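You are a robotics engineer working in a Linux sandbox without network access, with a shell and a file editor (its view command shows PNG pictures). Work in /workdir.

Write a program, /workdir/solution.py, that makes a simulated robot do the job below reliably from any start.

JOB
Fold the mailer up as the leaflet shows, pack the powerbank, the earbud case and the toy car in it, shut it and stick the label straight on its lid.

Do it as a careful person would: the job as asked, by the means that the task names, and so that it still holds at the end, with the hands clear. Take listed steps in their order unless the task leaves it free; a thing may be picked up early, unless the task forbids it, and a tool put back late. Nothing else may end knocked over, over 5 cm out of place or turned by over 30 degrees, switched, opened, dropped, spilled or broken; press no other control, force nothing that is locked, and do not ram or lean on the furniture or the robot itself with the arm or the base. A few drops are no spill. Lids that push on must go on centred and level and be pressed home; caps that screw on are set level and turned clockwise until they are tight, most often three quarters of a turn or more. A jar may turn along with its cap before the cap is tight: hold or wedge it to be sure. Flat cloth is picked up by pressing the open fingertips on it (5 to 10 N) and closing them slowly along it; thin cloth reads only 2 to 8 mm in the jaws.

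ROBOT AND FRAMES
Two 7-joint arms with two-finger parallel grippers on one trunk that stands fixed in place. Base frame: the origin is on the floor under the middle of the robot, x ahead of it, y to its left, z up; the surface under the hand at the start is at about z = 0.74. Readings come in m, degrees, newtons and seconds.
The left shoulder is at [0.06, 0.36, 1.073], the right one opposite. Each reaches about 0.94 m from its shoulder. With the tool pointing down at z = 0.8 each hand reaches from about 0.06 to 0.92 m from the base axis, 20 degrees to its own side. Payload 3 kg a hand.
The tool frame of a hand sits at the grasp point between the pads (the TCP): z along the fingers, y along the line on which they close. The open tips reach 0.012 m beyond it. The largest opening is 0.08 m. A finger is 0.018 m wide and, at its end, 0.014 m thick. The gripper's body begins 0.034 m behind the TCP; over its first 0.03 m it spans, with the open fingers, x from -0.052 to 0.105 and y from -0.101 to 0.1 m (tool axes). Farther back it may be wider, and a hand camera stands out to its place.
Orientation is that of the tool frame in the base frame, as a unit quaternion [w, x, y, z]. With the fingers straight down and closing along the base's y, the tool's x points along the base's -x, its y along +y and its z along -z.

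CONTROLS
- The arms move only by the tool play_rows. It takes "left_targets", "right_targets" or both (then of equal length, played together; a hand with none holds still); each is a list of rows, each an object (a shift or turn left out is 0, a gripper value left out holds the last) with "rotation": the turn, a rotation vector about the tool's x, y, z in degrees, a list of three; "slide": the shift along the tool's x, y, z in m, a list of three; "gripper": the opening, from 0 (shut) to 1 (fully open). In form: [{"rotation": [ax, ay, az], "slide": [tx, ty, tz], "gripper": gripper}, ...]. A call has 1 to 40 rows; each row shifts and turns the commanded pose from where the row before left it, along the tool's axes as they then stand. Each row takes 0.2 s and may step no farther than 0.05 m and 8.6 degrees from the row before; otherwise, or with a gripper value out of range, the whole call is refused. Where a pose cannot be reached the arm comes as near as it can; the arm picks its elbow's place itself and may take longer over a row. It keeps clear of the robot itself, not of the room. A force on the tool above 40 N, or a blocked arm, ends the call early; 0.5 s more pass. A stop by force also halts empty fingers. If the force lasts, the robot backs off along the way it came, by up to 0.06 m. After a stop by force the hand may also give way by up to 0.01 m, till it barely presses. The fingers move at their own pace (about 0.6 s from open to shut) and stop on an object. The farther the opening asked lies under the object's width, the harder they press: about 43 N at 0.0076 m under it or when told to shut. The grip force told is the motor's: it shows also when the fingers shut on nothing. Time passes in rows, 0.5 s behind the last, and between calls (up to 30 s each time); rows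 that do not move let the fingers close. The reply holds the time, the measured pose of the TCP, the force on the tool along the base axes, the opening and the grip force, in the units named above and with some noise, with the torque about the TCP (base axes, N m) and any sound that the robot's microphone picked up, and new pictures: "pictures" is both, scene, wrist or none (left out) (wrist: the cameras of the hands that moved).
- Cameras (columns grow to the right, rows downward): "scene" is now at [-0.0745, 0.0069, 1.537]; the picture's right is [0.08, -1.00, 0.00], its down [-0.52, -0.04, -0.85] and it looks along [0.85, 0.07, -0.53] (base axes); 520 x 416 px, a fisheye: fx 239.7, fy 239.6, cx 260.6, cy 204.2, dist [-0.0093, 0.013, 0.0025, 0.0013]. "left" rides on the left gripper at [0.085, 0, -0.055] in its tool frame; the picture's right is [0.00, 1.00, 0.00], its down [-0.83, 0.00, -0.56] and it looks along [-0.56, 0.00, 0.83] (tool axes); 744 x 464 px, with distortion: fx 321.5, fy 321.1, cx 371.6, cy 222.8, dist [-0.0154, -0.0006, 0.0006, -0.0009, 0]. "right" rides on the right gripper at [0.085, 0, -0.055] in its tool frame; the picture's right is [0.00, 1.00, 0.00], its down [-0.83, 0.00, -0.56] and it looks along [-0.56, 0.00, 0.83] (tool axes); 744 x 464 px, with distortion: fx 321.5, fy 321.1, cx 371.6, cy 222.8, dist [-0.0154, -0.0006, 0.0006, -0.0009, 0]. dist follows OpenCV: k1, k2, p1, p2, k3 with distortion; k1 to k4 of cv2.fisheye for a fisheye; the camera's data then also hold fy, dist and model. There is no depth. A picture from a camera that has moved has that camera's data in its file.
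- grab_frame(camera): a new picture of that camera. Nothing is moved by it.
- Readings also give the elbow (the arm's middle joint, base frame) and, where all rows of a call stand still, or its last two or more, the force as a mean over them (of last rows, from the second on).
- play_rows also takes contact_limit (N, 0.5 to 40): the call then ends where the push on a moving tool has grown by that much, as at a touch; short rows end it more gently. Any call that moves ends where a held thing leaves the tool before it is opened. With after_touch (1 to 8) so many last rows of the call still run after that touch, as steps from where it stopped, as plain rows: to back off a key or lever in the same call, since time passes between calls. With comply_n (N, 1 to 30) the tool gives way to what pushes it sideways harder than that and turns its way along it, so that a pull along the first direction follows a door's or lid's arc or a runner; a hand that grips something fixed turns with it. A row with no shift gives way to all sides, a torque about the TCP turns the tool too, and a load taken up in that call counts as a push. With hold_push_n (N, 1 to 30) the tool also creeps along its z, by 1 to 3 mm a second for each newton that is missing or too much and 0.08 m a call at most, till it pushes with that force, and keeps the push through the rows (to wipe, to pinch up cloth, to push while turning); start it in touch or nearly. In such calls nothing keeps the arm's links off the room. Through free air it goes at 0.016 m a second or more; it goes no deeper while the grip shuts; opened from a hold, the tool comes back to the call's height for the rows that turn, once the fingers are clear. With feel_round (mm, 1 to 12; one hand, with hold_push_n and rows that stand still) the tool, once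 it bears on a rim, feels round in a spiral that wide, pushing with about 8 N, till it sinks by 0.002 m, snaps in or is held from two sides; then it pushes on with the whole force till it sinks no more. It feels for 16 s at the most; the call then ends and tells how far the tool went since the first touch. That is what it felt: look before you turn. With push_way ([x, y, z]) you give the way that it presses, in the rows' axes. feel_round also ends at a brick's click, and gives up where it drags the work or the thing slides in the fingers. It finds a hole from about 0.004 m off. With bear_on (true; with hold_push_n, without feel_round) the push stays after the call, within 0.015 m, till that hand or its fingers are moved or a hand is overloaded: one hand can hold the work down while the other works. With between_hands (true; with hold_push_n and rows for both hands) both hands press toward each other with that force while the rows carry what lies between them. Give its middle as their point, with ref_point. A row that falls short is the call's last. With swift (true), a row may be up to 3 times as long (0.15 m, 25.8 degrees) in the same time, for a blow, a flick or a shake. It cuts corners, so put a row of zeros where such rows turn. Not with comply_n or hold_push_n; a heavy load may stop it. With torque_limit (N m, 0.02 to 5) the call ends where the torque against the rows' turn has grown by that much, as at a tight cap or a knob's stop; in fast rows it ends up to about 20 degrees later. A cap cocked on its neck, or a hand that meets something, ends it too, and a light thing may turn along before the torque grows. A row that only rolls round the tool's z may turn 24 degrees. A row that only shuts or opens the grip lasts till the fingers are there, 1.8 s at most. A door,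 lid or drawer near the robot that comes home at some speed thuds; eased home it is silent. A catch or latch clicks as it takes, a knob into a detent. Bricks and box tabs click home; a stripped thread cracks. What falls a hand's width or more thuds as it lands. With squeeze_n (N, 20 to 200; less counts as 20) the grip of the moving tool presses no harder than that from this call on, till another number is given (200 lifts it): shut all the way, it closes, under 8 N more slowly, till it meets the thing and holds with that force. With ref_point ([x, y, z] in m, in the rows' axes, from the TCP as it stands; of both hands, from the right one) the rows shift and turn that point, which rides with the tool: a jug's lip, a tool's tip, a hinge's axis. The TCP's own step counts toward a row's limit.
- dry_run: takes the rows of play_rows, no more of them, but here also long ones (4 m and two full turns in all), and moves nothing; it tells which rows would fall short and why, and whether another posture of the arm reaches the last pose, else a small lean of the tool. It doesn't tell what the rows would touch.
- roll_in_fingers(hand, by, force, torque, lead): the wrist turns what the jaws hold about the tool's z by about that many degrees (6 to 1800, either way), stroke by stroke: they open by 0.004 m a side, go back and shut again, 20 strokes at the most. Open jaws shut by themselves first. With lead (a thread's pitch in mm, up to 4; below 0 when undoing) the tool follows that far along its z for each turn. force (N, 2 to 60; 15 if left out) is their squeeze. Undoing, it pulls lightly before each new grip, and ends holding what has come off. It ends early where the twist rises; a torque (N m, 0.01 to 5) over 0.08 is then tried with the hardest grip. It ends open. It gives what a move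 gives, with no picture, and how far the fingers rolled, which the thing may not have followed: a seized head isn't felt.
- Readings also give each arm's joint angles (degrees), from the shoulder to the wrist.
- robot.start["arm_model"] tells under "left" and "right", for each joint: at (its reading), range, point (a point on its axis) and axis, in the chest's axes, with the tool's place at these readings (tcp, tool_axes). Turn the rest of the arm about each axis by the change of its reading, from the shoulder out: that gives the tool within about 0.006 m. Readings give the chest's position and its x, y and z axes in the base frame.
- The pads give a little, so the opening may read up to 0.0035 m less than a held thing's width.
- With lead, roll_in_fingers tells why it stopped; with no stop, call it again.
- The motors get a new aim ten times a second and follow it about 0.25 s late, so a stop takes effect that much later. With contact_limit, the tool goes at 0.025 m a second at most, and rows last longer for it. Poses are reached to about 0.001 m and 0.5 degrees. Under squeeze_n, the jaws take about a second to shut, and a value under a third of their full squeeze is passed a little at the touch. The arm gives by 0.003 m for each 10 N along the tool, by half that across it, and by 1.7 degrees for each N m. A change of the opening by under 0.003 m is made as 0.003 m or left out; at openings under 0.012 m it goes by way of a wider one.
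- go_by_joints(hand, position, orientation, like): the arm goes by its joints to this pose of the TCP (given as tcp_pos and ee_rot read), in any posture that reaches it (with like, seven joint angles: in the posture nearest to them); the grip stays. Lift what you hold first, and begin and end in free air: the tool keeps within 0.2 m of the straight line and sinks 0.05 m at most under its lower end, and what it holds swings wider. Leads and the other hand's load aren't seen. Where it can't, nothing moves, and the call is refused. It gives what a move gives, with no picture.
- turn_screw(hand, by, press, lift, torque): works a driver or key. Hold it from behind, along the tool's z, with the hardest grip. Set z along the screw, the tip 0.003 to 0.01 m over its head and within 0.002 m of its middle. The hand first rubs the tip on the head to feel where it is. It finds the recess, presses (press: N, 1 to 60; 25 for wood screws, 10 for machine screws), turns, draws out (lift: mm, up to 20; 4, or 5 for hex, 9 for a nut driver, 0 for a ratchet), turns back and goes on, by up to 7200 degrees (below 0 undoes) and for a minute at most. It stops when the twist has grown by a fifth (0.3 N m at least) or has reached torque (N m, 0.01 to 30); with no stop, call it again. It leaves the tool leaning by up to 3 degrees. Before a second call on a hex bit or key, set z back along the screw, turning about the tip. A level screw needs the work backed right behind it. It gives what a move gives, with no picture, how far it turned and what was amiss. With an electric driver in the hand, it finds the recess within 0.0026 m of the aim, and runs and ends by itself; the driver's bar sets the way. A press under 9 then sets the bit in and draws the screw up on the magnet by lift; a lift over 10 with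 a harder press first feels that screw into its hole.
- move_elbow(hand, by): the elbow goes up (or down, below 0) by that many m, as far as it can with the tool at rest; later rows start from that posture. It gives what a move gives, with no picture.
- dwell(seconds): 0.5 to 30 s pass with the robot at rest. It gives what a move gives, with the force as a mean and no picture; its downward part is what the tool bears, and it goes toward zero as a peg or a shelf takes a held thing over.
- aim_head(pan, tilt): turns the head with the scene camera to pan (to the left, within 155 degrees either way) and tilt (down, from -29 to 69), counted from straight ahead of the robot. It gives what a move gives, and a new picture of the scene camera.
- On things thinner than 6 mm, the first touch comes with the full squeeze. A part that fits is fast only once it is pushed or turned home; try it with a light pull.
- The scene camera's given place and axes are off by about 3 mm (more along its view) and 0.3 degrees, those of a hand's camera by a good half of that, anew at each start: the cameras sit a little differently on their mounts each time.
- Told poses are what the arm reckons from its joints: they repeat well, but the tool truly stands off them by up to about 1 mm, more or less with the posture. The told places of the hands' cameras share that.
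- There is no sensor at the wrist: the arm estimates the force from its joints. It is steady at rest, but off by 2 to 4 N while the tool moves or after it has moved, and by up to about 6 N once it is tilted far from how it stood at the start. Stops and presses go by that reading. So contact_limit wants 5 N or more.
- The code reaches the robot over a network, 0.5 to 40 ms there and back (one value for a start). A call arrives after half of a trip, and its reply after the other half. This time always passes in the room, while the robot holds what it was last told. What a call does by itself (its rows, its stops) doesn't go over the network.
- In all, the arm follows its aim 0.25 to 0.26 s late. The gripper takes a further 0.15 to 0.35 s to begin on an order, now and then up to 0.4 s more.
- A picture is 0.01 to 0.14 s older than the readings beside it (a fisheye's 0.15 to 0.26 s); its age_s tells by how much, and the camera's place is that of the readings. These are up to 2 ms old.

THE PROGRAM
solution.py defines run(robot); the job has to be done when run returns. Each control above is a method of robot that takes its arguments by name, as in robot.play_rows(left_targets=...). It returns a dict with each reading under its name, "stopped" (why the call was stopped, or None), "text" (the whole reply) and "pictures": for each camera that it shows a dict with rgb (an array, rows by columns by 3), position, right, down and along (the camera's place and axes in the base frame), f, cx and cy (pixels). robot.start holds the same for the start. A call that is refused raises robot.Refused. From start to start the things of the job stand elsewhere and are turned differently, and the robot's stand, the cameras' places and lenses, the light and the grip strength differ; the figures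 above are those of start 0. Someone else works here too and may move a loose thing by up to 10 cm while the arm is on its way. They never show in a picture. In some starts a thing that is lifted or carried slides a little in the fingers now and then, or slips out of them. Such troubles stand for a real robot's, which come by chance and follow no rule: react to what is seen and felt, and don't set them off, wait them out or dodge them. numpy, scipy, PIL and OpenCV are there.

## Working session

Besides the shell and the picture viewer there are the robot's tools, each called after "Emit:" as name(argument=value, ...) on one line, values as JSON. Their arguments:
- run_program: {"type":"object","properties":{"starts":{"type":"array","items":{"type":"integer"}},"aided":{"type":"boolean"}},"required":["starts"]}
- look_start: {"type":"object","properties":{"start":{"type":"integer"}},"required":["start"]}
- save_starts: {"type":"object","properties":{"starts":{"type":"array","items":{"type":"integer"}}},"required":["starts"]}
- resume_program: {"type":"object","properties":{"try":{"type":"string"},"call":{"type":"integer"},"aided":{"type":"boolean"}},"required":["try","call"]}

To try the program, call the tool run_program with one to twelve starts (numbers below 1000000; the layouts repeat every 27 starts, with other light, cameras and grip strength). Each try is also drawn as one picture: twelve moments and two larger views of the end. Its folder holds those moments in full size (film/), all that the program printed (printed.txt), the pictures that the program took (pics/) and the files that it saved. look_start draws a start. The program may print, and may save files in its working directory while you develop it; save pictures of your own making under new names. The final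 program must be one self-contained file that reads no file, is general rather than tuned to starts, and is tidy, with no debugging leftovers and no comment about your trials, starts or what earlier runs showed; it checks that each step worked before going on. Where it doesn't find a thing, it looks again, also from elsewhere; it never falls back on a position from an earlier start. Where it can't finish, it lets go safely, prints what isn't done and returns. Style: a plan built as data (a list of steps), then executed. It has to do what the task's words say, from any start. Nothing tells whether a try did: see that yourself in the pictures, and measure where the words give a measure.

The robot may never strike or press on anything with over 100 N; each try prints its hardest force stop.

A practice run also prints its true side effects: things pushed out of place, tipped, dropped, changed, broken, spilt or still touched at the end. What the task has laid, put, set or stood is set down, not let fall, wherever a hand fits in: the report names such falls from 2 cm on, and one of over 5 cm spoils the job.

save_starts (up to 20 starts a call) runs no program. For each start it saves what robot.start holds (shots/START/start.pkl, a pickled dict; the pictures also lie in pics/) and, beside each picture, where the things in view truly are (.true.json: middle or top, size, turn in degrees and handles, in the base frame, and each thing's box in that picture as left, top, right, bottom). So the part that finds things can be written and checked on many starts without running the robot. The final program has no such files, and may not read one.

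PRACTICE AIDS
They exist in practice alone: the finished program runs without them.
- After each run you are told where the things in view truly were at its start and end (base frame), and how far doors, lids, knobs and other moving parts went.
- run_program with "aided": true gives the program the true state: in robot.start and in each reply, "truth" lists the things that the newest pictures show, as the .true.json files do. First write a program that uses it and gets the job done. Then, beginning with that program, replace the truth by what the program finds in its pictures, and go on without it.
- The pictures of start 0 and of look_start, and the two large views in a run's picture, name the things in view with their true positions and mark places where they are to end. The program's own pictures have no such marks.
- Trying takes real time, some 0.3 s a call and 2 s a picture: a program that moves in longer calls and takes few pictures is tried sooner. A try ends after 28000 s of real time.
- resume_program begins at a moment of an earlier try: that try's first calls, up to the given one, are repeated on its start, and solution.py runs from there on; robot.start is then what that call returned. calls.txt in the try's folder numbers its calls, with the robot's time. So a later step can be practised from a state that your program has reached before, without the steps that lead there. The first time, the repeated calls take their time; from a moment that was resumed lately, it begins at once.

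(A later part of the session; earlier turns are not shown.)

View /workdir/v/a.png

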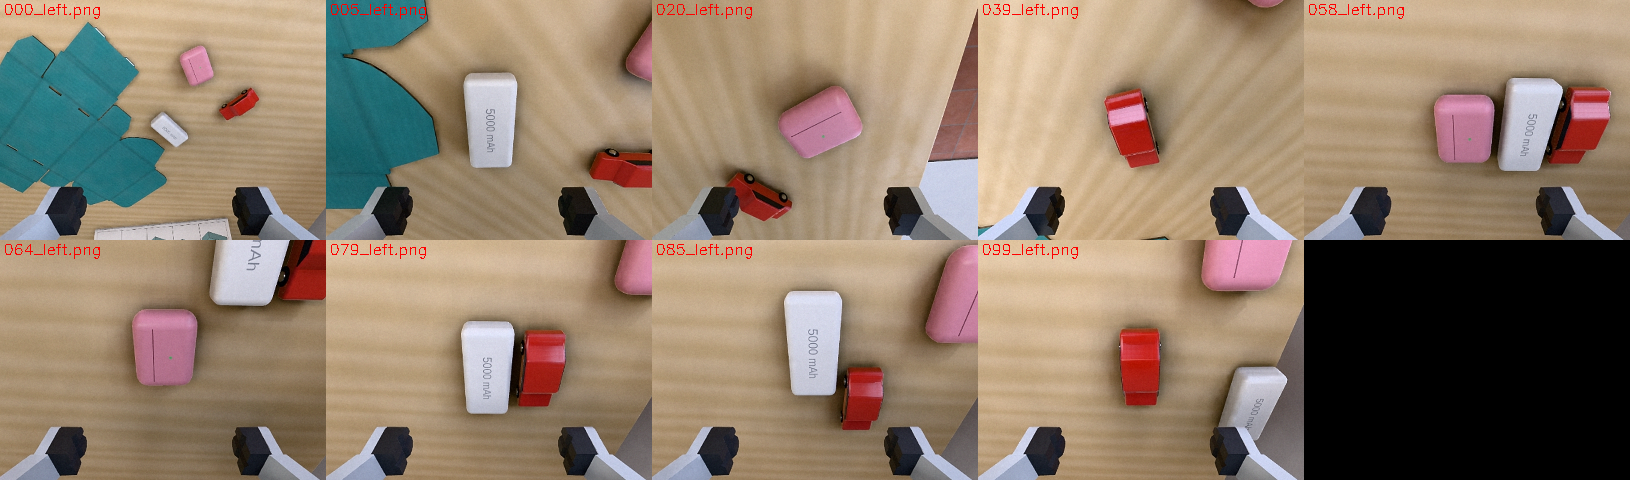

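```bash
cd /workdir && wc -l src/*.py && cat build
```

```text
  135 src/a_geometry.py
  153 src/b_motion.py
  241 src/c_vision.py
  163 src/d_mailer.py
   87 src/d_room.py
  105 src/e_job.py
  166 src/e_prepare.py
  308 src/f_fold.py
   24 src/g_pack.py
  119 src/h_shut.py
  122 src/i_label.py
   91 src/j_plan.py
 1714 total
#!/usr/bin/env python3
"""./build final | ./build [vision=1] [truth=0] [from=RUN:CALL] [plan="PLAN[:]=steps('a','b')"] [setup=code] [film='scene'] [extra=file]"""
import sys,glob,base64
src=''.join(open(f).read() for f in sorted(glob.glob('/workdir/src/*.py')))
if sys.argv[1:]!=['final']:
    cfg=dict(a.split('=',1) for a in sys.argv[1:])
    for k in ('vision','truth','call'):
        if k in cfg: cfg[k]=int(cfg[k])
    if 'from' in cfg:
        run,call=cfg.pop('from').split(':'); d,=glob.glob(f'/workdir/runs/{run}') or glob.glob(f'/workdir/runs/{run}*'); cfg['call']=int(call)
        cfg['state']=base64.b64encode(open(d+'/state%04d.pkl'%int(call),'rb').read()).decode()
    src+='\nCFG = '+repr(cfg)+open('/workdir/dev/harness.py').read()
    if 'extra' in cfg: src+=open(cfg['extra']).read()
compile(src,'s','exec'); open('/workdir/solution.py','w').write(src)
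```

```bash
cd /workdir && cat src/g_pack.py
```

```text
# ------------------------------------------------------------------------------------------- packing

def is_packed(job, thing):
    """Whether the left hand's camera sees the thing inside the folded box."""
    view = TopView(job.eyes.picture('left'), job.box.p, (200, 250), 2, CARD + thing.size[2])
    inside = view.painted([job.box.outer(rectangle(-93, 93, -57, 57))])
    area = (view.masks[thing.colour] & inside).sum() * view.cell ** 2
    return job.angles['left inner wall'] > 60 and area > 0.4 * thing.size[0] * thing.size[1]


def pack(job, thing, u):
    """Bring a thing in from the side, below the open lid, and set it down as deep as the hand fits."""
    job.hand(RIGHT).go(AWAY)
    hand = job.hand(LEFT)
    hand.go(tool((290, -15, max(hand.aim.p[2], CARRY))))
    lowest = 23.5 if thing is POWERBANK else 25.5
    carry(job, thing, job.box, [(290, -15, CARRY), (-u, -15, CARRY), (-u, 1, 90), (-u, 1, 45), (-u, 1, lowest)])
    hand.go(tool((-u, -15, 200), pitch=12, gap=OPEN))
    if not is_packed(job, thing):
        job.things[thing] = job.find(thing)
        raise Trouble(f'the {thing.name} is not in the box')
    job.things[thing] = job.box * Pose(u * X)
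```

```bash
cd /workdir && cat src/a_geometry.py src/b_motion.py src/e_job.py src/e_prepare.py
```

```text
"""Fold a card mailer, pack three things in it, shut it and stick a label on its lid.

Lengths are in mm and angles in degrees. Most moves are given in the mailer's frame: its origin lies on
the table under the middle of the base, u runs to the right, v toward the lid and w up. They are written
for the right hand and mirrored for the left one. PLAN, at the end of the file, lists the steps.
"""
import re
from collections import namedtuple
from contextlib import suppress
from functools import cached_property, partial
from itertools import product

import cv2
import numpy as np
from scipy.ndimage import binary_propagation, map_coordinates
from scipy.optimize import least_squares
from scipy.spatial.transform import Rotation

# ------------------------------------------------------------------------------------------ geometry

X, Y, Z = np.eye(3)
RIGHT, LEFT = 1, -1
BACK, FRONT = 1, -1
SIDE = {RIGHT: 'right', LEFT: 'left'}
END = {BACK: 'back', FRONT: 'front'}
TABLE = 740       # height of the table top
CARD = 2.8        # thickness of the card
MID = CARD / 2    # the creases turn about the middle of the card
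TIP = 12          # reach of the fingertips beyond the TCP
FINGER = 14       # thickness of a fingertip
OPEN = 80         # widest opening of the jaws
GIVE = 0.32       # what the arm gives along the tool for each newton


def sind(angle):
    return np.sin(np.radians(angle))


def cosd(angle):
    return np.cos(np.radians(angle))


def wrap(angle, period=360):
    return (angle + period / 2) % period - period / 2


def ramp(x, x0, x1, y0, y1):
    return float(np.interp(x, [x0, x1], [y0, y1]))


def sweep(start, end, step):
    """Evenly spaced values from start to end, at most step apart."""
    return np.linspace(start, end, int(np.ceil(abs(end - start) / step)) + 1)


def unit(vectors):
    return vectors / (np.linalg.norm(vectors, axis=-1, keepdims=True) + 1e-9)


def facing(vectors, ways):
    """The vectors, each reversed if it points against its way."""
    return vectors * np.sign((vectors * ways).sum(-1, keepdims=True))


def rot(axis, angle):
    return cv2.Rodrigues(np.radians(angle) * np.asarray(axis, float))[0]


class Pose:
    """A place p and axes R; for a tool also the opening of the jaws (None leaves it as it is)."""

    def __init__(self, p, R=np.eye(3), gap=None):
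        self.p, self.R, self.gap = np.array(p, float), R, gap

    def __mul__(self, inner):
        return Pose(self.outer(inner.p), self.R @ inner.R, inner.gap)

    def outer(self, points):
        """Points given in these axes, in the frame that the pose itself is given in."""
        return self.p + np.asarray(points, float) @ self.R.T

    def inner(self, points):
        return (np.asarray(points, float) - self.p) @ self.R

    def inverse(self):
        return Pose(-self.p @ self.R, self.R.T)

    def moved(self, shift):
        return Pose(self.p + shift, self.R, self.gap)

    def turned(self, pivot, axis, angle):
        turn = rot(axis, angle)
        return Pose(pivot + turn @ (self.p - pivot), turn @ self.R, self.gap)

    def opened(self, gap):
        return Pose(self.p, self.R, gap)

    def on_side(self, side):
        """The pose as it is for the right hand, or its mirror image for the left."""
        return Pose(self.p * (side, 1, 1), np.diag([side, 1, 1]) @ self.R @ np.diag([1, side, 1]), self.gap)

    def toward(self, goal, pace, turn=8):
        """Poses on the straight way to goal, at most pace mm and turn degrees apart."""
        twist = Rotation.from_matrix(self.R.T @ goal.R).as_rotvec(degrees=True)
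        count = max(1, int(np.ceil(max(np.linalg.norm(goal.p - self.p) / pace, np.linalg.norm(twist) / turn))))
        return [Pose(self.p + (goal.p - self.p) * k / count, self.R @ rot(twist, k / count), goal.gap)
                for k in range(1, count + 1)]

    @property
    def yaw(self):
        return np.degrees(np.arctan2(self.R[1, 0], self.R[0, 0]))


def on_table(x, y, yaw=-90):
    """A frame on the table top; at the usual yaw its u runs to the robot's right and its v away from it."""
    return Pose((x, y, TABLE), rot(Z, yaw))


def tool(point, yaw=0, lean=0, pitch=0, at=(0, 0, TIP), gap=None):
    """The pose that puts the tool's own point `at` on `point`.

    At yaw 0 the fingers point down and close along u with the camera in front; at 90 the camera is on the
    outer side. lean tips the top of the hand outward and pitch tips it away from the robot.
    """
    R = rot(X, -pitch) @ rot(Y, lean) @ rot(Z, yaw) @ np.array([[0., -1, 0], [-1, 0, 0], [0, 0, -1]])
    return Pose(point - R @ at, R, gap)


def pushing(point, way, yaw, lean, pitch, gap, finger=0):
    """The pose that puts the foremost corner along `way` of one fingertip (or of the shut pair) on `point`."""
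    corner = np.clip(4 * way @ tool(point, yaw, lean, pitch).R, -1, 1)
    middle, half = (finger * (gap + FINGER) / 2, FINGER / 2) if finger else (0, FINGER)
    return tool(point, yaw, lean, pitch, (9 * corner[0], middle + half * corner[1], TIP), gap)


# -------------------------------------------------------------------------------------------- motion

class Trouble(Exception):
    """Something did not go as planned."""


class Arms:
    """Turns poses in the base frame into the robot's calls and keeps the latest readings."""

    def __init__(self, robot):
        self.robot, self.reply = robot, robot.start
        self.aim, self.clicks = {}, 0
        self.aim_where_they_are()

    def measured(self, name):
        w, x, y, z = self.reply[name + '_ee_rot']
        return Pose(1000 * np.array(self.reply[name + '_tcp_pos']), Rotation.from_quat([x, y, z, w]).as_matrix())

    def aim_where_they_are(self):
        self.aim = {name: self.measured(name) for name in SIDE.values()}

    def rows(self, name, poses):
        rows = []
        for before, pose in zip([self.aim[name]] + poses, poses):
            step = before.inverse() * pose
            rows.append({'slide': (step.p / 1000).tolist(),
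                         'rotation': Rotation.from_matrix(step.R).as_rotvec(degrees=True).tolist()})
            if pose.gap is not None:
                rows[-1]['gripper'] = float(np.clip(pose.gap / OPEN, 0, 1))
        return rows

    def send(self, control, **arguments):
        try:
            self.reply = control(**arguments)
        except self.robot.Refused as refusal:
            raise Trouble(str(refusal)) from refusal
        self.clicks += self.reply['text'].count('click')

    def play(self, paths, **options):
        """Play one pose a row for each named hand. Tells whether a touch that was asked for ended the move."""
        interruptions = 0
        while any(paths.values()):
            part = {name: poses[:40] for name, poses in paths.items()}
            rows = {name + '_targets': self.rows(name, poses) for name, poses in part.items()}
            self.send(self.robot.play_rows, **rows, **options)
            stopped = self.reply['stopped']
            if not stopped and 'out of reach' not in self.reply['text']:
                self.aim.update({name: poses[-1].opened(None) for name, poses in part.items()})
                paths = {name: poses[40:] for name, poses in paths.items()}
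                continue
            aims, interruptions = self.aim, interruptions + 1
            self.aim_where_they_are()
            if stopped and 'as much as was asked' in stopped:
                return True
            # Card that snaps off a finger is reported like a knock or a lost load, and does no harm.
            if not stopped or interruptions > (4 if 'left the tool' in stopped else 'passed its limit' in stopped):
                raise Trouble(stopped or 'a pose is out of reach')
            played = int(re.search(r'row (\d+)', stopped).group(1)) - 1
            paths = {name: poses[played:] for name, poses in paths.items()}
            self.take_up_again({name: paths.get(name, [aim])[0] for name, aim in aims.items()}, paths, stopped)
        return False

    def take_up_again(self, aims, moving, stopped):
        """After a stop, ease first the holding hand and then the moving one back to where they were meant to be."""
        for name in sorted(aims, key=lambda name: name in moving):
            distance = np.linalg.norm(aims[name].p - self.aim[name].p)
            if distance > 14 and f'({name} hand): the force' in stopped:
                raise Trouble(stopped)
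            rows = self.rows(name, self.aim[name].toward(aims[name], max(1.2, distance / 20)))
            self.send(self.robot.play_rows, **{name + '_targets': rows})
            self.aim[name] = aims[name].opened(None)
            if self.reply['stopped']:
                self.aim_where_they_are()
                raise Trouble(self.reply['stopped'])

    def swing(self, name, pose, posture):
        """Go to the pose by the joints, in the posture nearest to the given one."""
        x, y, z, w = Rotation.from_matrix(pose.R).as_quat().tolist()
        self.send(self.robot.go_by_joints, hand=name, position=(pose.p / 1000).tolist(), orientation=[w, x, y, z],
                  like=[float(angle) for angle in posture])
        self.aim[name] = pose.opened(None)
        if self.reply['stopped']:
            self.aim_where_they_are()
            raise Trouble(self.reply['stopped'])


class Hand:
    """One hand working in a frame; its poses are mirrored if it is the left one."""

    def __init__(self, arms, side, frame):
        self.arms, self.side, self.frame, self.name = arms, side, frame, SIDE[side]

    def in_base(self, pose):
        return self.frame * pose.on_side(self.side)

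    @property
    def aim(self):
        return (self.frame.inverse() * self.arms.aim[self.name]).on_side(self.side)

    @property
    def measured(self):
        return (self.frame.inverse() * self.arms.measured(self.name)).on_side(self.side)

    @property
    def width(self):
        return 1000 * self.arms.reply[self.name + '_width']

    @property
    def twist(self):
        """How far the upper arm or the forearm is wound away from its easy posture."""
        joints = self.arms.reply[self.name + '_joint angles']
        return max(abs(joints[2]), abs(joints[4]) - 35)

    def path(self, poses, pace):
        rows = [self.aim]
        for pose in poses:
            rows += rows[-1].toward(pose, pace)
        return [self.in_base(pose) for pose in rows[1:]]

    def go(self, *poses, pace=40, **options):
        """Move through the poses at no more than pace mm a row."""
        return self.arms.play({self.name: self.path(poses, pace)}, **options)

    def follow(self, pose_at, values, pace=40):
        self.go(*map(pose_at, values), pace=pace)

    def can_reach(self, poses):
        rows = self.arms.rows(self.name, [self.in_base(pose) for pose in poses])
        return 'every row is in reach' in self.arms.robot.dry_run(**{self.name + '_targets': rows})['text']

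    def swing(self, pose, posture):
        self.arms.swing(self.name, self.in_base(pose), posture)

    def rise(self, height, pace=20):
        self.go(self.aim.moved(height * Z), pace=pace)

    def grip(self, gap):
        self.go(self.aim.opened(gap))

    def pinch(self, thinnest=0.8, thickest=6):
        """Shut the jaws and make sure that they have met something of the right thickness."""
        self.grip(0)
        if not thinnest <= self.width <= thickest:
            raise Trouble(f'the {self.name} jaws closed to {self.width:.1f} mm')


def together(hands, routes, pace=40):
    """Move both hands at once, each through its own poses; the one that is done first waits."""
    paths = {hand.name: hand.path(route, pace) for hand, route in zip(hands, routes)}
    count = max(map(len, paths.values()))
    hands[0].arms.play({name: path + path[-1:] * (count - len(path)) for name, path in paths.items()})


# ------------------------------------------------------------------------------- the state of the job

HIGH_POSTURE = (0, -15, 0, 130, 0, 65, 0)
VIEW_POSTURE = (20, -15, 0, 155, 25, 35, -85)


class Job:
    """What is known of the table and the mailer, and the means to look again."""

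    def __init__(self, robot):
        self.arms, self.eyes = Arms(robot), Eyes(robot)
        self.room = self.box = self.label = self.held_label = None
        self.angles = dict.fromkeys(CREASES, 0.0)
        self.limits = dict.fromkeys(CREASES, (-4, 12))
        self.things = {}
        self.least_share = 0.3    # of the mailer's edges that have to fit; more once the cameras are calibrated

    def hand(self, side, frame=None):
        return Hand(self.arms, side, frame or self.box)

    def hands(self, side, frame=None):
        """The hand of this side and the other one."""
        return self.hand(side, frame), self.hand(-side, frame)

    @property
    def lid_tilt(self):
        return self.angles['back wall'] + self.angles['lid'] - 90

    def raise_hands(self, ahead=0):
        """Bring both hands high up, out of the head camera's view of the table."""
        hands = self.hands(RIGHT, on_table(480, 0))
        together(hands, [[Pose((*hand.aim.p[:2], max(hand.aim.p[2], 280)), hand.aim.R),
                          tool((360 - ahead / 2, ahead, 420 - ahead / 2), gap=OPEN)] for hand in hands])
        for hand in hands:
            if hand.twist > 20:
                hand.swing(hand.aim, HIGH_POSTURE)

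    def let_go(self):
        """Release any card that the jaws hold and back out the way they point; the hand that pins it down goes last."""
        for hand in sorted(self.hands(RIGHT, on_table(480, 0)), key=lambda hand: -hand.aim.p[2]):
            with suppress(Trouble):
                if 1.5 < hand.width < 20:
                    hand.grip(hand.width + 16)
                hand.go(hand.aim * Pose(-50 * Z), pace=5)

    def onlookers(self):
        """Both hands, in a square frame at the mailer that is not too close to the robot."""
        return self.hands(RIGHT, on_table(max(self.box.p[0], 480), self.box.p[1]))

    def step_back(self, tall):
        """Bring the hands to both sides of the mailer, from where their cameras see it, with the elbows up."""
        hands = self.onlookers()
        view = tool((215, -25, 250), 80, 10, gap=OPEN) if tall else tool((215, -25, 190), 80, 18, gap=OPEN)
        routes = []
        for hand in hands:
            u, v, w = hand.aim.p
            route = [Pose((u, v, max(w, 150)), hand.aim.R), Pose((max(u, 200), max(v, 0), max(w, 150)), hand.aim.R)]
            if hand.twist > 85:
                hand.go(*route, tool((300, 0, 340), 30))
                hand.swing(hand.aim, HIGH_POSTURE)
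                route = []
            routes.append(route + [view])
        together(hands, routes)
        for hand in hands:
            if hand.twist > 20:
                hand.swing(hand.aim, VIEW_POSTURE)

    def look(self, expected=None):
        """Measure where the mailer lies and how its creases stand; `expected` holds those that have moved."""
        guess, moved = {**self.angles, **(expected or {})}, list(expected or ())
        for attempt in range(3):
            self.step_back(tall=guess['back wall'] > 75 and guess['lid'] < 60)
            before = self.box
            if self.measure(guess, moved) and np.linalg.norm(self.box.p - before.p) < 50:
                return
            self.raise_hands(85 * attempt)
            self.measure(guess, moved, ('scene', 'left', 'right'))
        raise Trouble('the mailer cannot be made out')

    def measure(self, guess, moved=(), cameras=('left', 'right'), earlier=()):
        """Fit the mailer to new pictures and tell whether it fits. With earlier ones, the cameras are fitted too."""
        pictures = [*map(self.eyes.picture, cameras), *earlier]
        shapes = [np.array([*self.box.p[:2], self.box.yaw, *angles.values()]) for angles in (guess, self.angles)]
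        stiffness = np.array([0, 0, 0] + [0.5 if name in moved else 80 / np.ptp(self.limits[name]) for name in CREASES])
        shape, share = match_edges(pictures, match_silhouette(pictures, shapes, stiffness), stiffness, bool(earlier))
        if share > self.least_share:
            self.box, self.angles = on_table(*shape[:3]), dict(zip(CREASES, shape[3:]))
            self.eyes.mounts.update({picture.camera: picture.mount for picture in pictures})
        return share > self.least_share

    def search(self, find, what):
        """Look for something with each camera, then again from high up and from farther ahead."""
        for ahead in (None, 0, 170):
            if ahead is not None:
                self.raise_hands(ahead)
            for camera in ('scene', 'left', 'right'):
                found = find(self.eyes.picture(camera))
                if found:
                    return found
        raise Trouble(f'the {what} is not to be seen')

    def find(self, block, floor=0):
        return self.search(partial(find_block, block=block, floor=floor), block.name)


# ------------------------------------------------------------------------------ preparing the table

CARRY = 110                                           # height of the fingertips on the way with a thing
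GRIP_HEIGHT = {POWERBANK: 10, EARBUD_CASE: 10, TOY_CAR: 9}


def survey(job):
    """Find everything and map the table."""
    job.raise_hands()
    job.eyes.face_table()
    picture = job.eyes.picture('scene')
    job.box = find_blank(picture) or job.search(find_blank, 'mailer')
    job.label = find_block(picture, LABEL, FEEDER_TOP) or job.find(LABEL, FEEDER_TOP)
    job.things = {thing: find_block(picture, thing) or job.find(thing) for thing in THINGS}
    job.room = Room(picture, job.box, job.things, job.label)


def shift_to_free(job, thing, frame):
    """How far a thing has to go along its length for the fingers to fit between it and its neighbours."""
    def is_free(half, v0, v1):
        points = frame.outer(along_outline(rectangle(-half, half, v0, v1), 4)[0])
        return points[:, 0].min() > job.room.edge and not any(
            (abs(place.inner(points)) < np.array(other.size) / 2 + 1).all(1).any()
            for other, place in job.things.items() if other != thing)

    half_width, half_length = np.array(thing.size[:2]) / 2
    for shift in (0, 25, -25, 45, -45, 65, -65):
        ahead = np.sign(shift)
        if is_free(half_width + 8 + FINGER, shift - 9, shift + 9) and is_free(
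                half_width, -ahead * (half_length + 25), ahead * half_length + shift):
            return shift + 6 * ahead
    return 0


def nudge(hand, thing, shift):
    """Push a thing along its length with the shut fingers."""
    behind = -np.sign(shift) * (thing.size[1] / 2 + 9)
    hand.go(tool((0, 1.15 * behind, 36), gap=0), pace=10)
    hand.go(tool((0, 1.15 * behind, 6)), tool((0, behind + shift, 6)), pace=4, contact_limit=8)
    hand.rise(60)


def take_thing(job, thing):
    """Pick a thing up with the left hand, after a close look at where it lies now. Gives that hand."""
    width = thing.size[0]
    for viewpoint in 2 * ((0, 0, 75), (0, 20, 75), (25, 0, 95), (-25, 30, 95), (0, -20, 110)):
        hand = job.hand(LEFT, job.things[thing])
        hand.go(tool(CARRY * Z, gap=OPEN), tool(viewpoint))
        find = partial(find_block, job.eyes.picture('left'), middle=hand.frame.p, half=(170, 170), cell=1)
        seen = find(thing)
        job.things = {other: find(other) or frame for other, frame in job.things.items()}
        job.things[thing] = seen or job.find(thing)
        if not seen or np.linalg.norm(seen.p - hand.frame.p) > 30:
            continue
        hand.frame = on_table(*seen.p[:2], hand.frame.yaw + wrap(seen.yaw - hand.frame.yaw, 180))
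        shift = shift_to_free(job, thing, hand.frame)
        if shift:
            nudge(hand, thing, shift)
            job.things[thing] = hand.frame * Pose(shift * Y)
            continue
        hand.go(tool(36 * Z, gap=width + 16), pace=10)
        if not hand.go(tool(GRIP_HEIGHT[thing] * Z), pace=3, contact_limit=8):
            hand.grip(0)
            hand.rise(12, pace=6)
            if holds(hand, thing):
                return hand
            hand.rise(-12, pace=4)
            hand.grip(width + 16)
        hand.rise(60)
    raise Trouble(f'the {thing.name} could not be picked up')


def holds(hand, thing):
    return abs(hand.width - thing.size[0]) < 7


def set_down(hand, thing, point):
    hand.go(tool(point), pace=3, contact_limit=8)
    hand.grip(thing.size[0] + 6)
    hand.go(tool((*point[:2], CARRY)), pace=20)


def carry(job, thing, frame, route):
    """Take a thing along a route of fingertip places in the frame and let go of it at the last one."""
    for _ in range(4):
        hand = take_thing(job, thing)
        source = hand.frame
        try:
            hand.go(tool(route[0][2] * Z), pace=20)
            hand.frame = frame
            for point in route[:-1]:
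                if holds(hand, thing):
                    hand.go(tool(point), pace=30)
        except Trouble:
            hand.frame = source
            hand.go(Pose((*hand.aim.p[:2], CARRY + TIP), hand.aim.R), tool(CARRY * Z), tool(24 * Z), pace=20)
            set_down(hand, thing, (GRIP_HEIGHT[thing] + 1) * Z)
            raise
        if holds(hand, thing):
            set_down(hand, thing, route[-1])
            return
        hand.go(Pose((*hand.aim.p[:2], CARRY), hand.aim.R, OPEN))
        if is_packed(job, thing):
            return
        job.things[thing] = job.find(thing)
    raise Trouble(f'the {thing.name} keeps slipping out of the fingers')


def clear_work_area(job):
    """Set aside those things that the blank or the hands would run into."""
    needed = job.room.needed(job.box)

    def room_left(thing):
        return job.room.view.read(needed, job.things[thing].outer(rectangle(-0.5, 0.5, -0.5, 0.5) * thing.size)).min()

    for thing in sorted(THINGS, key=room_left, reverse=True):
        if room_left(thing) < 15:
            others = {other: frame for other, frame in job.things.items() if other != thing}
            spot = job.room.spot_aside(job.things[thing], needed, others)
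            carry(job, thing, spot, [(0, 0, 48), (0, 0, 24), (0, 0, GRIP_HEIGHT[thing] + 1)])
            job.things[thing] = spot
    job.look()


def drag_blank(job, route):
    """Press on the flat blank with both hands and draw it through the frames of the route."""
    def pressing(height):
        return tool((118, 0, CARD + height), 90, gap=0)

    middle, turn = job.box * MIDDLE_OF_BLANK, wrap(route[-1].yaw - job.box.yaw)
    stance = job.box.inverse() * on_table(*middle.p[:2], -90 - turn / 2)
    hands = job.hands(RIGHT, job.box * stance)
    together(hands, [[pressing(90), pressing(20)]] * 2)
    together(hands, [[pressing(4)]] * 2, pace=8)
    together(hands, [[pressing(-7 * GIVE)]] * 2, pace=1.2)
    with suppress(Trouble):
        job.arms.play({hand.name: [frame * stance * hand.aim.on_side(hand.side) for frame in route] for hand in hands})
    reached = job.arms.aim['right'] * (stance * pressing(0)).inverse()
    job.box = on_table(*reached.p[:2], reached.yaw)
    together(hands, [[hand.aim.moved(10 * Z)] for hand in hands], pace=3)


def square_blank(job):
    """Slide and turn the blank until it lies square with its front wall over the table's edge."""
    for _ in range(6):
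        off = job.room.at_edge.inverse() * job.box
        if abs(off.p[0]) < 20 and abs(off.p[1]) < 7 and abs(off.yaw) < 4:
            return
        route = job.room.route(job.box, job.things)
        stroke = abs(off.yaw) / np.ceil(abs(off.yaw) / 70 + 1e-6) + 0.1
        drag_blank(job, [frame for frame in route if abs(wrap(frame.yaw - job.box.yaw)) <= stroke])
        job.look()
    raise Trouble('the blank does not follow the hands')


def calibrate_cameras(job):
    """Find how the cameras sit on the hands, from pictures of the flat blank taken from several sides."""
    pictures = []
    for view in (tool((200, 60, 150), 135, 5), tool((190, -25, 110), 80, 10), tool((165, -70, 170), 15)):
        pictures += map(job.eyes.picture, SIDE.values())
        together(job.onlookers(), [[view]] * 2)
    job.least_share = 0.5
    if not job.measure(job.angles, earlier=pictures):
        raise Trouble('the pictures of the blank do not agree')
```

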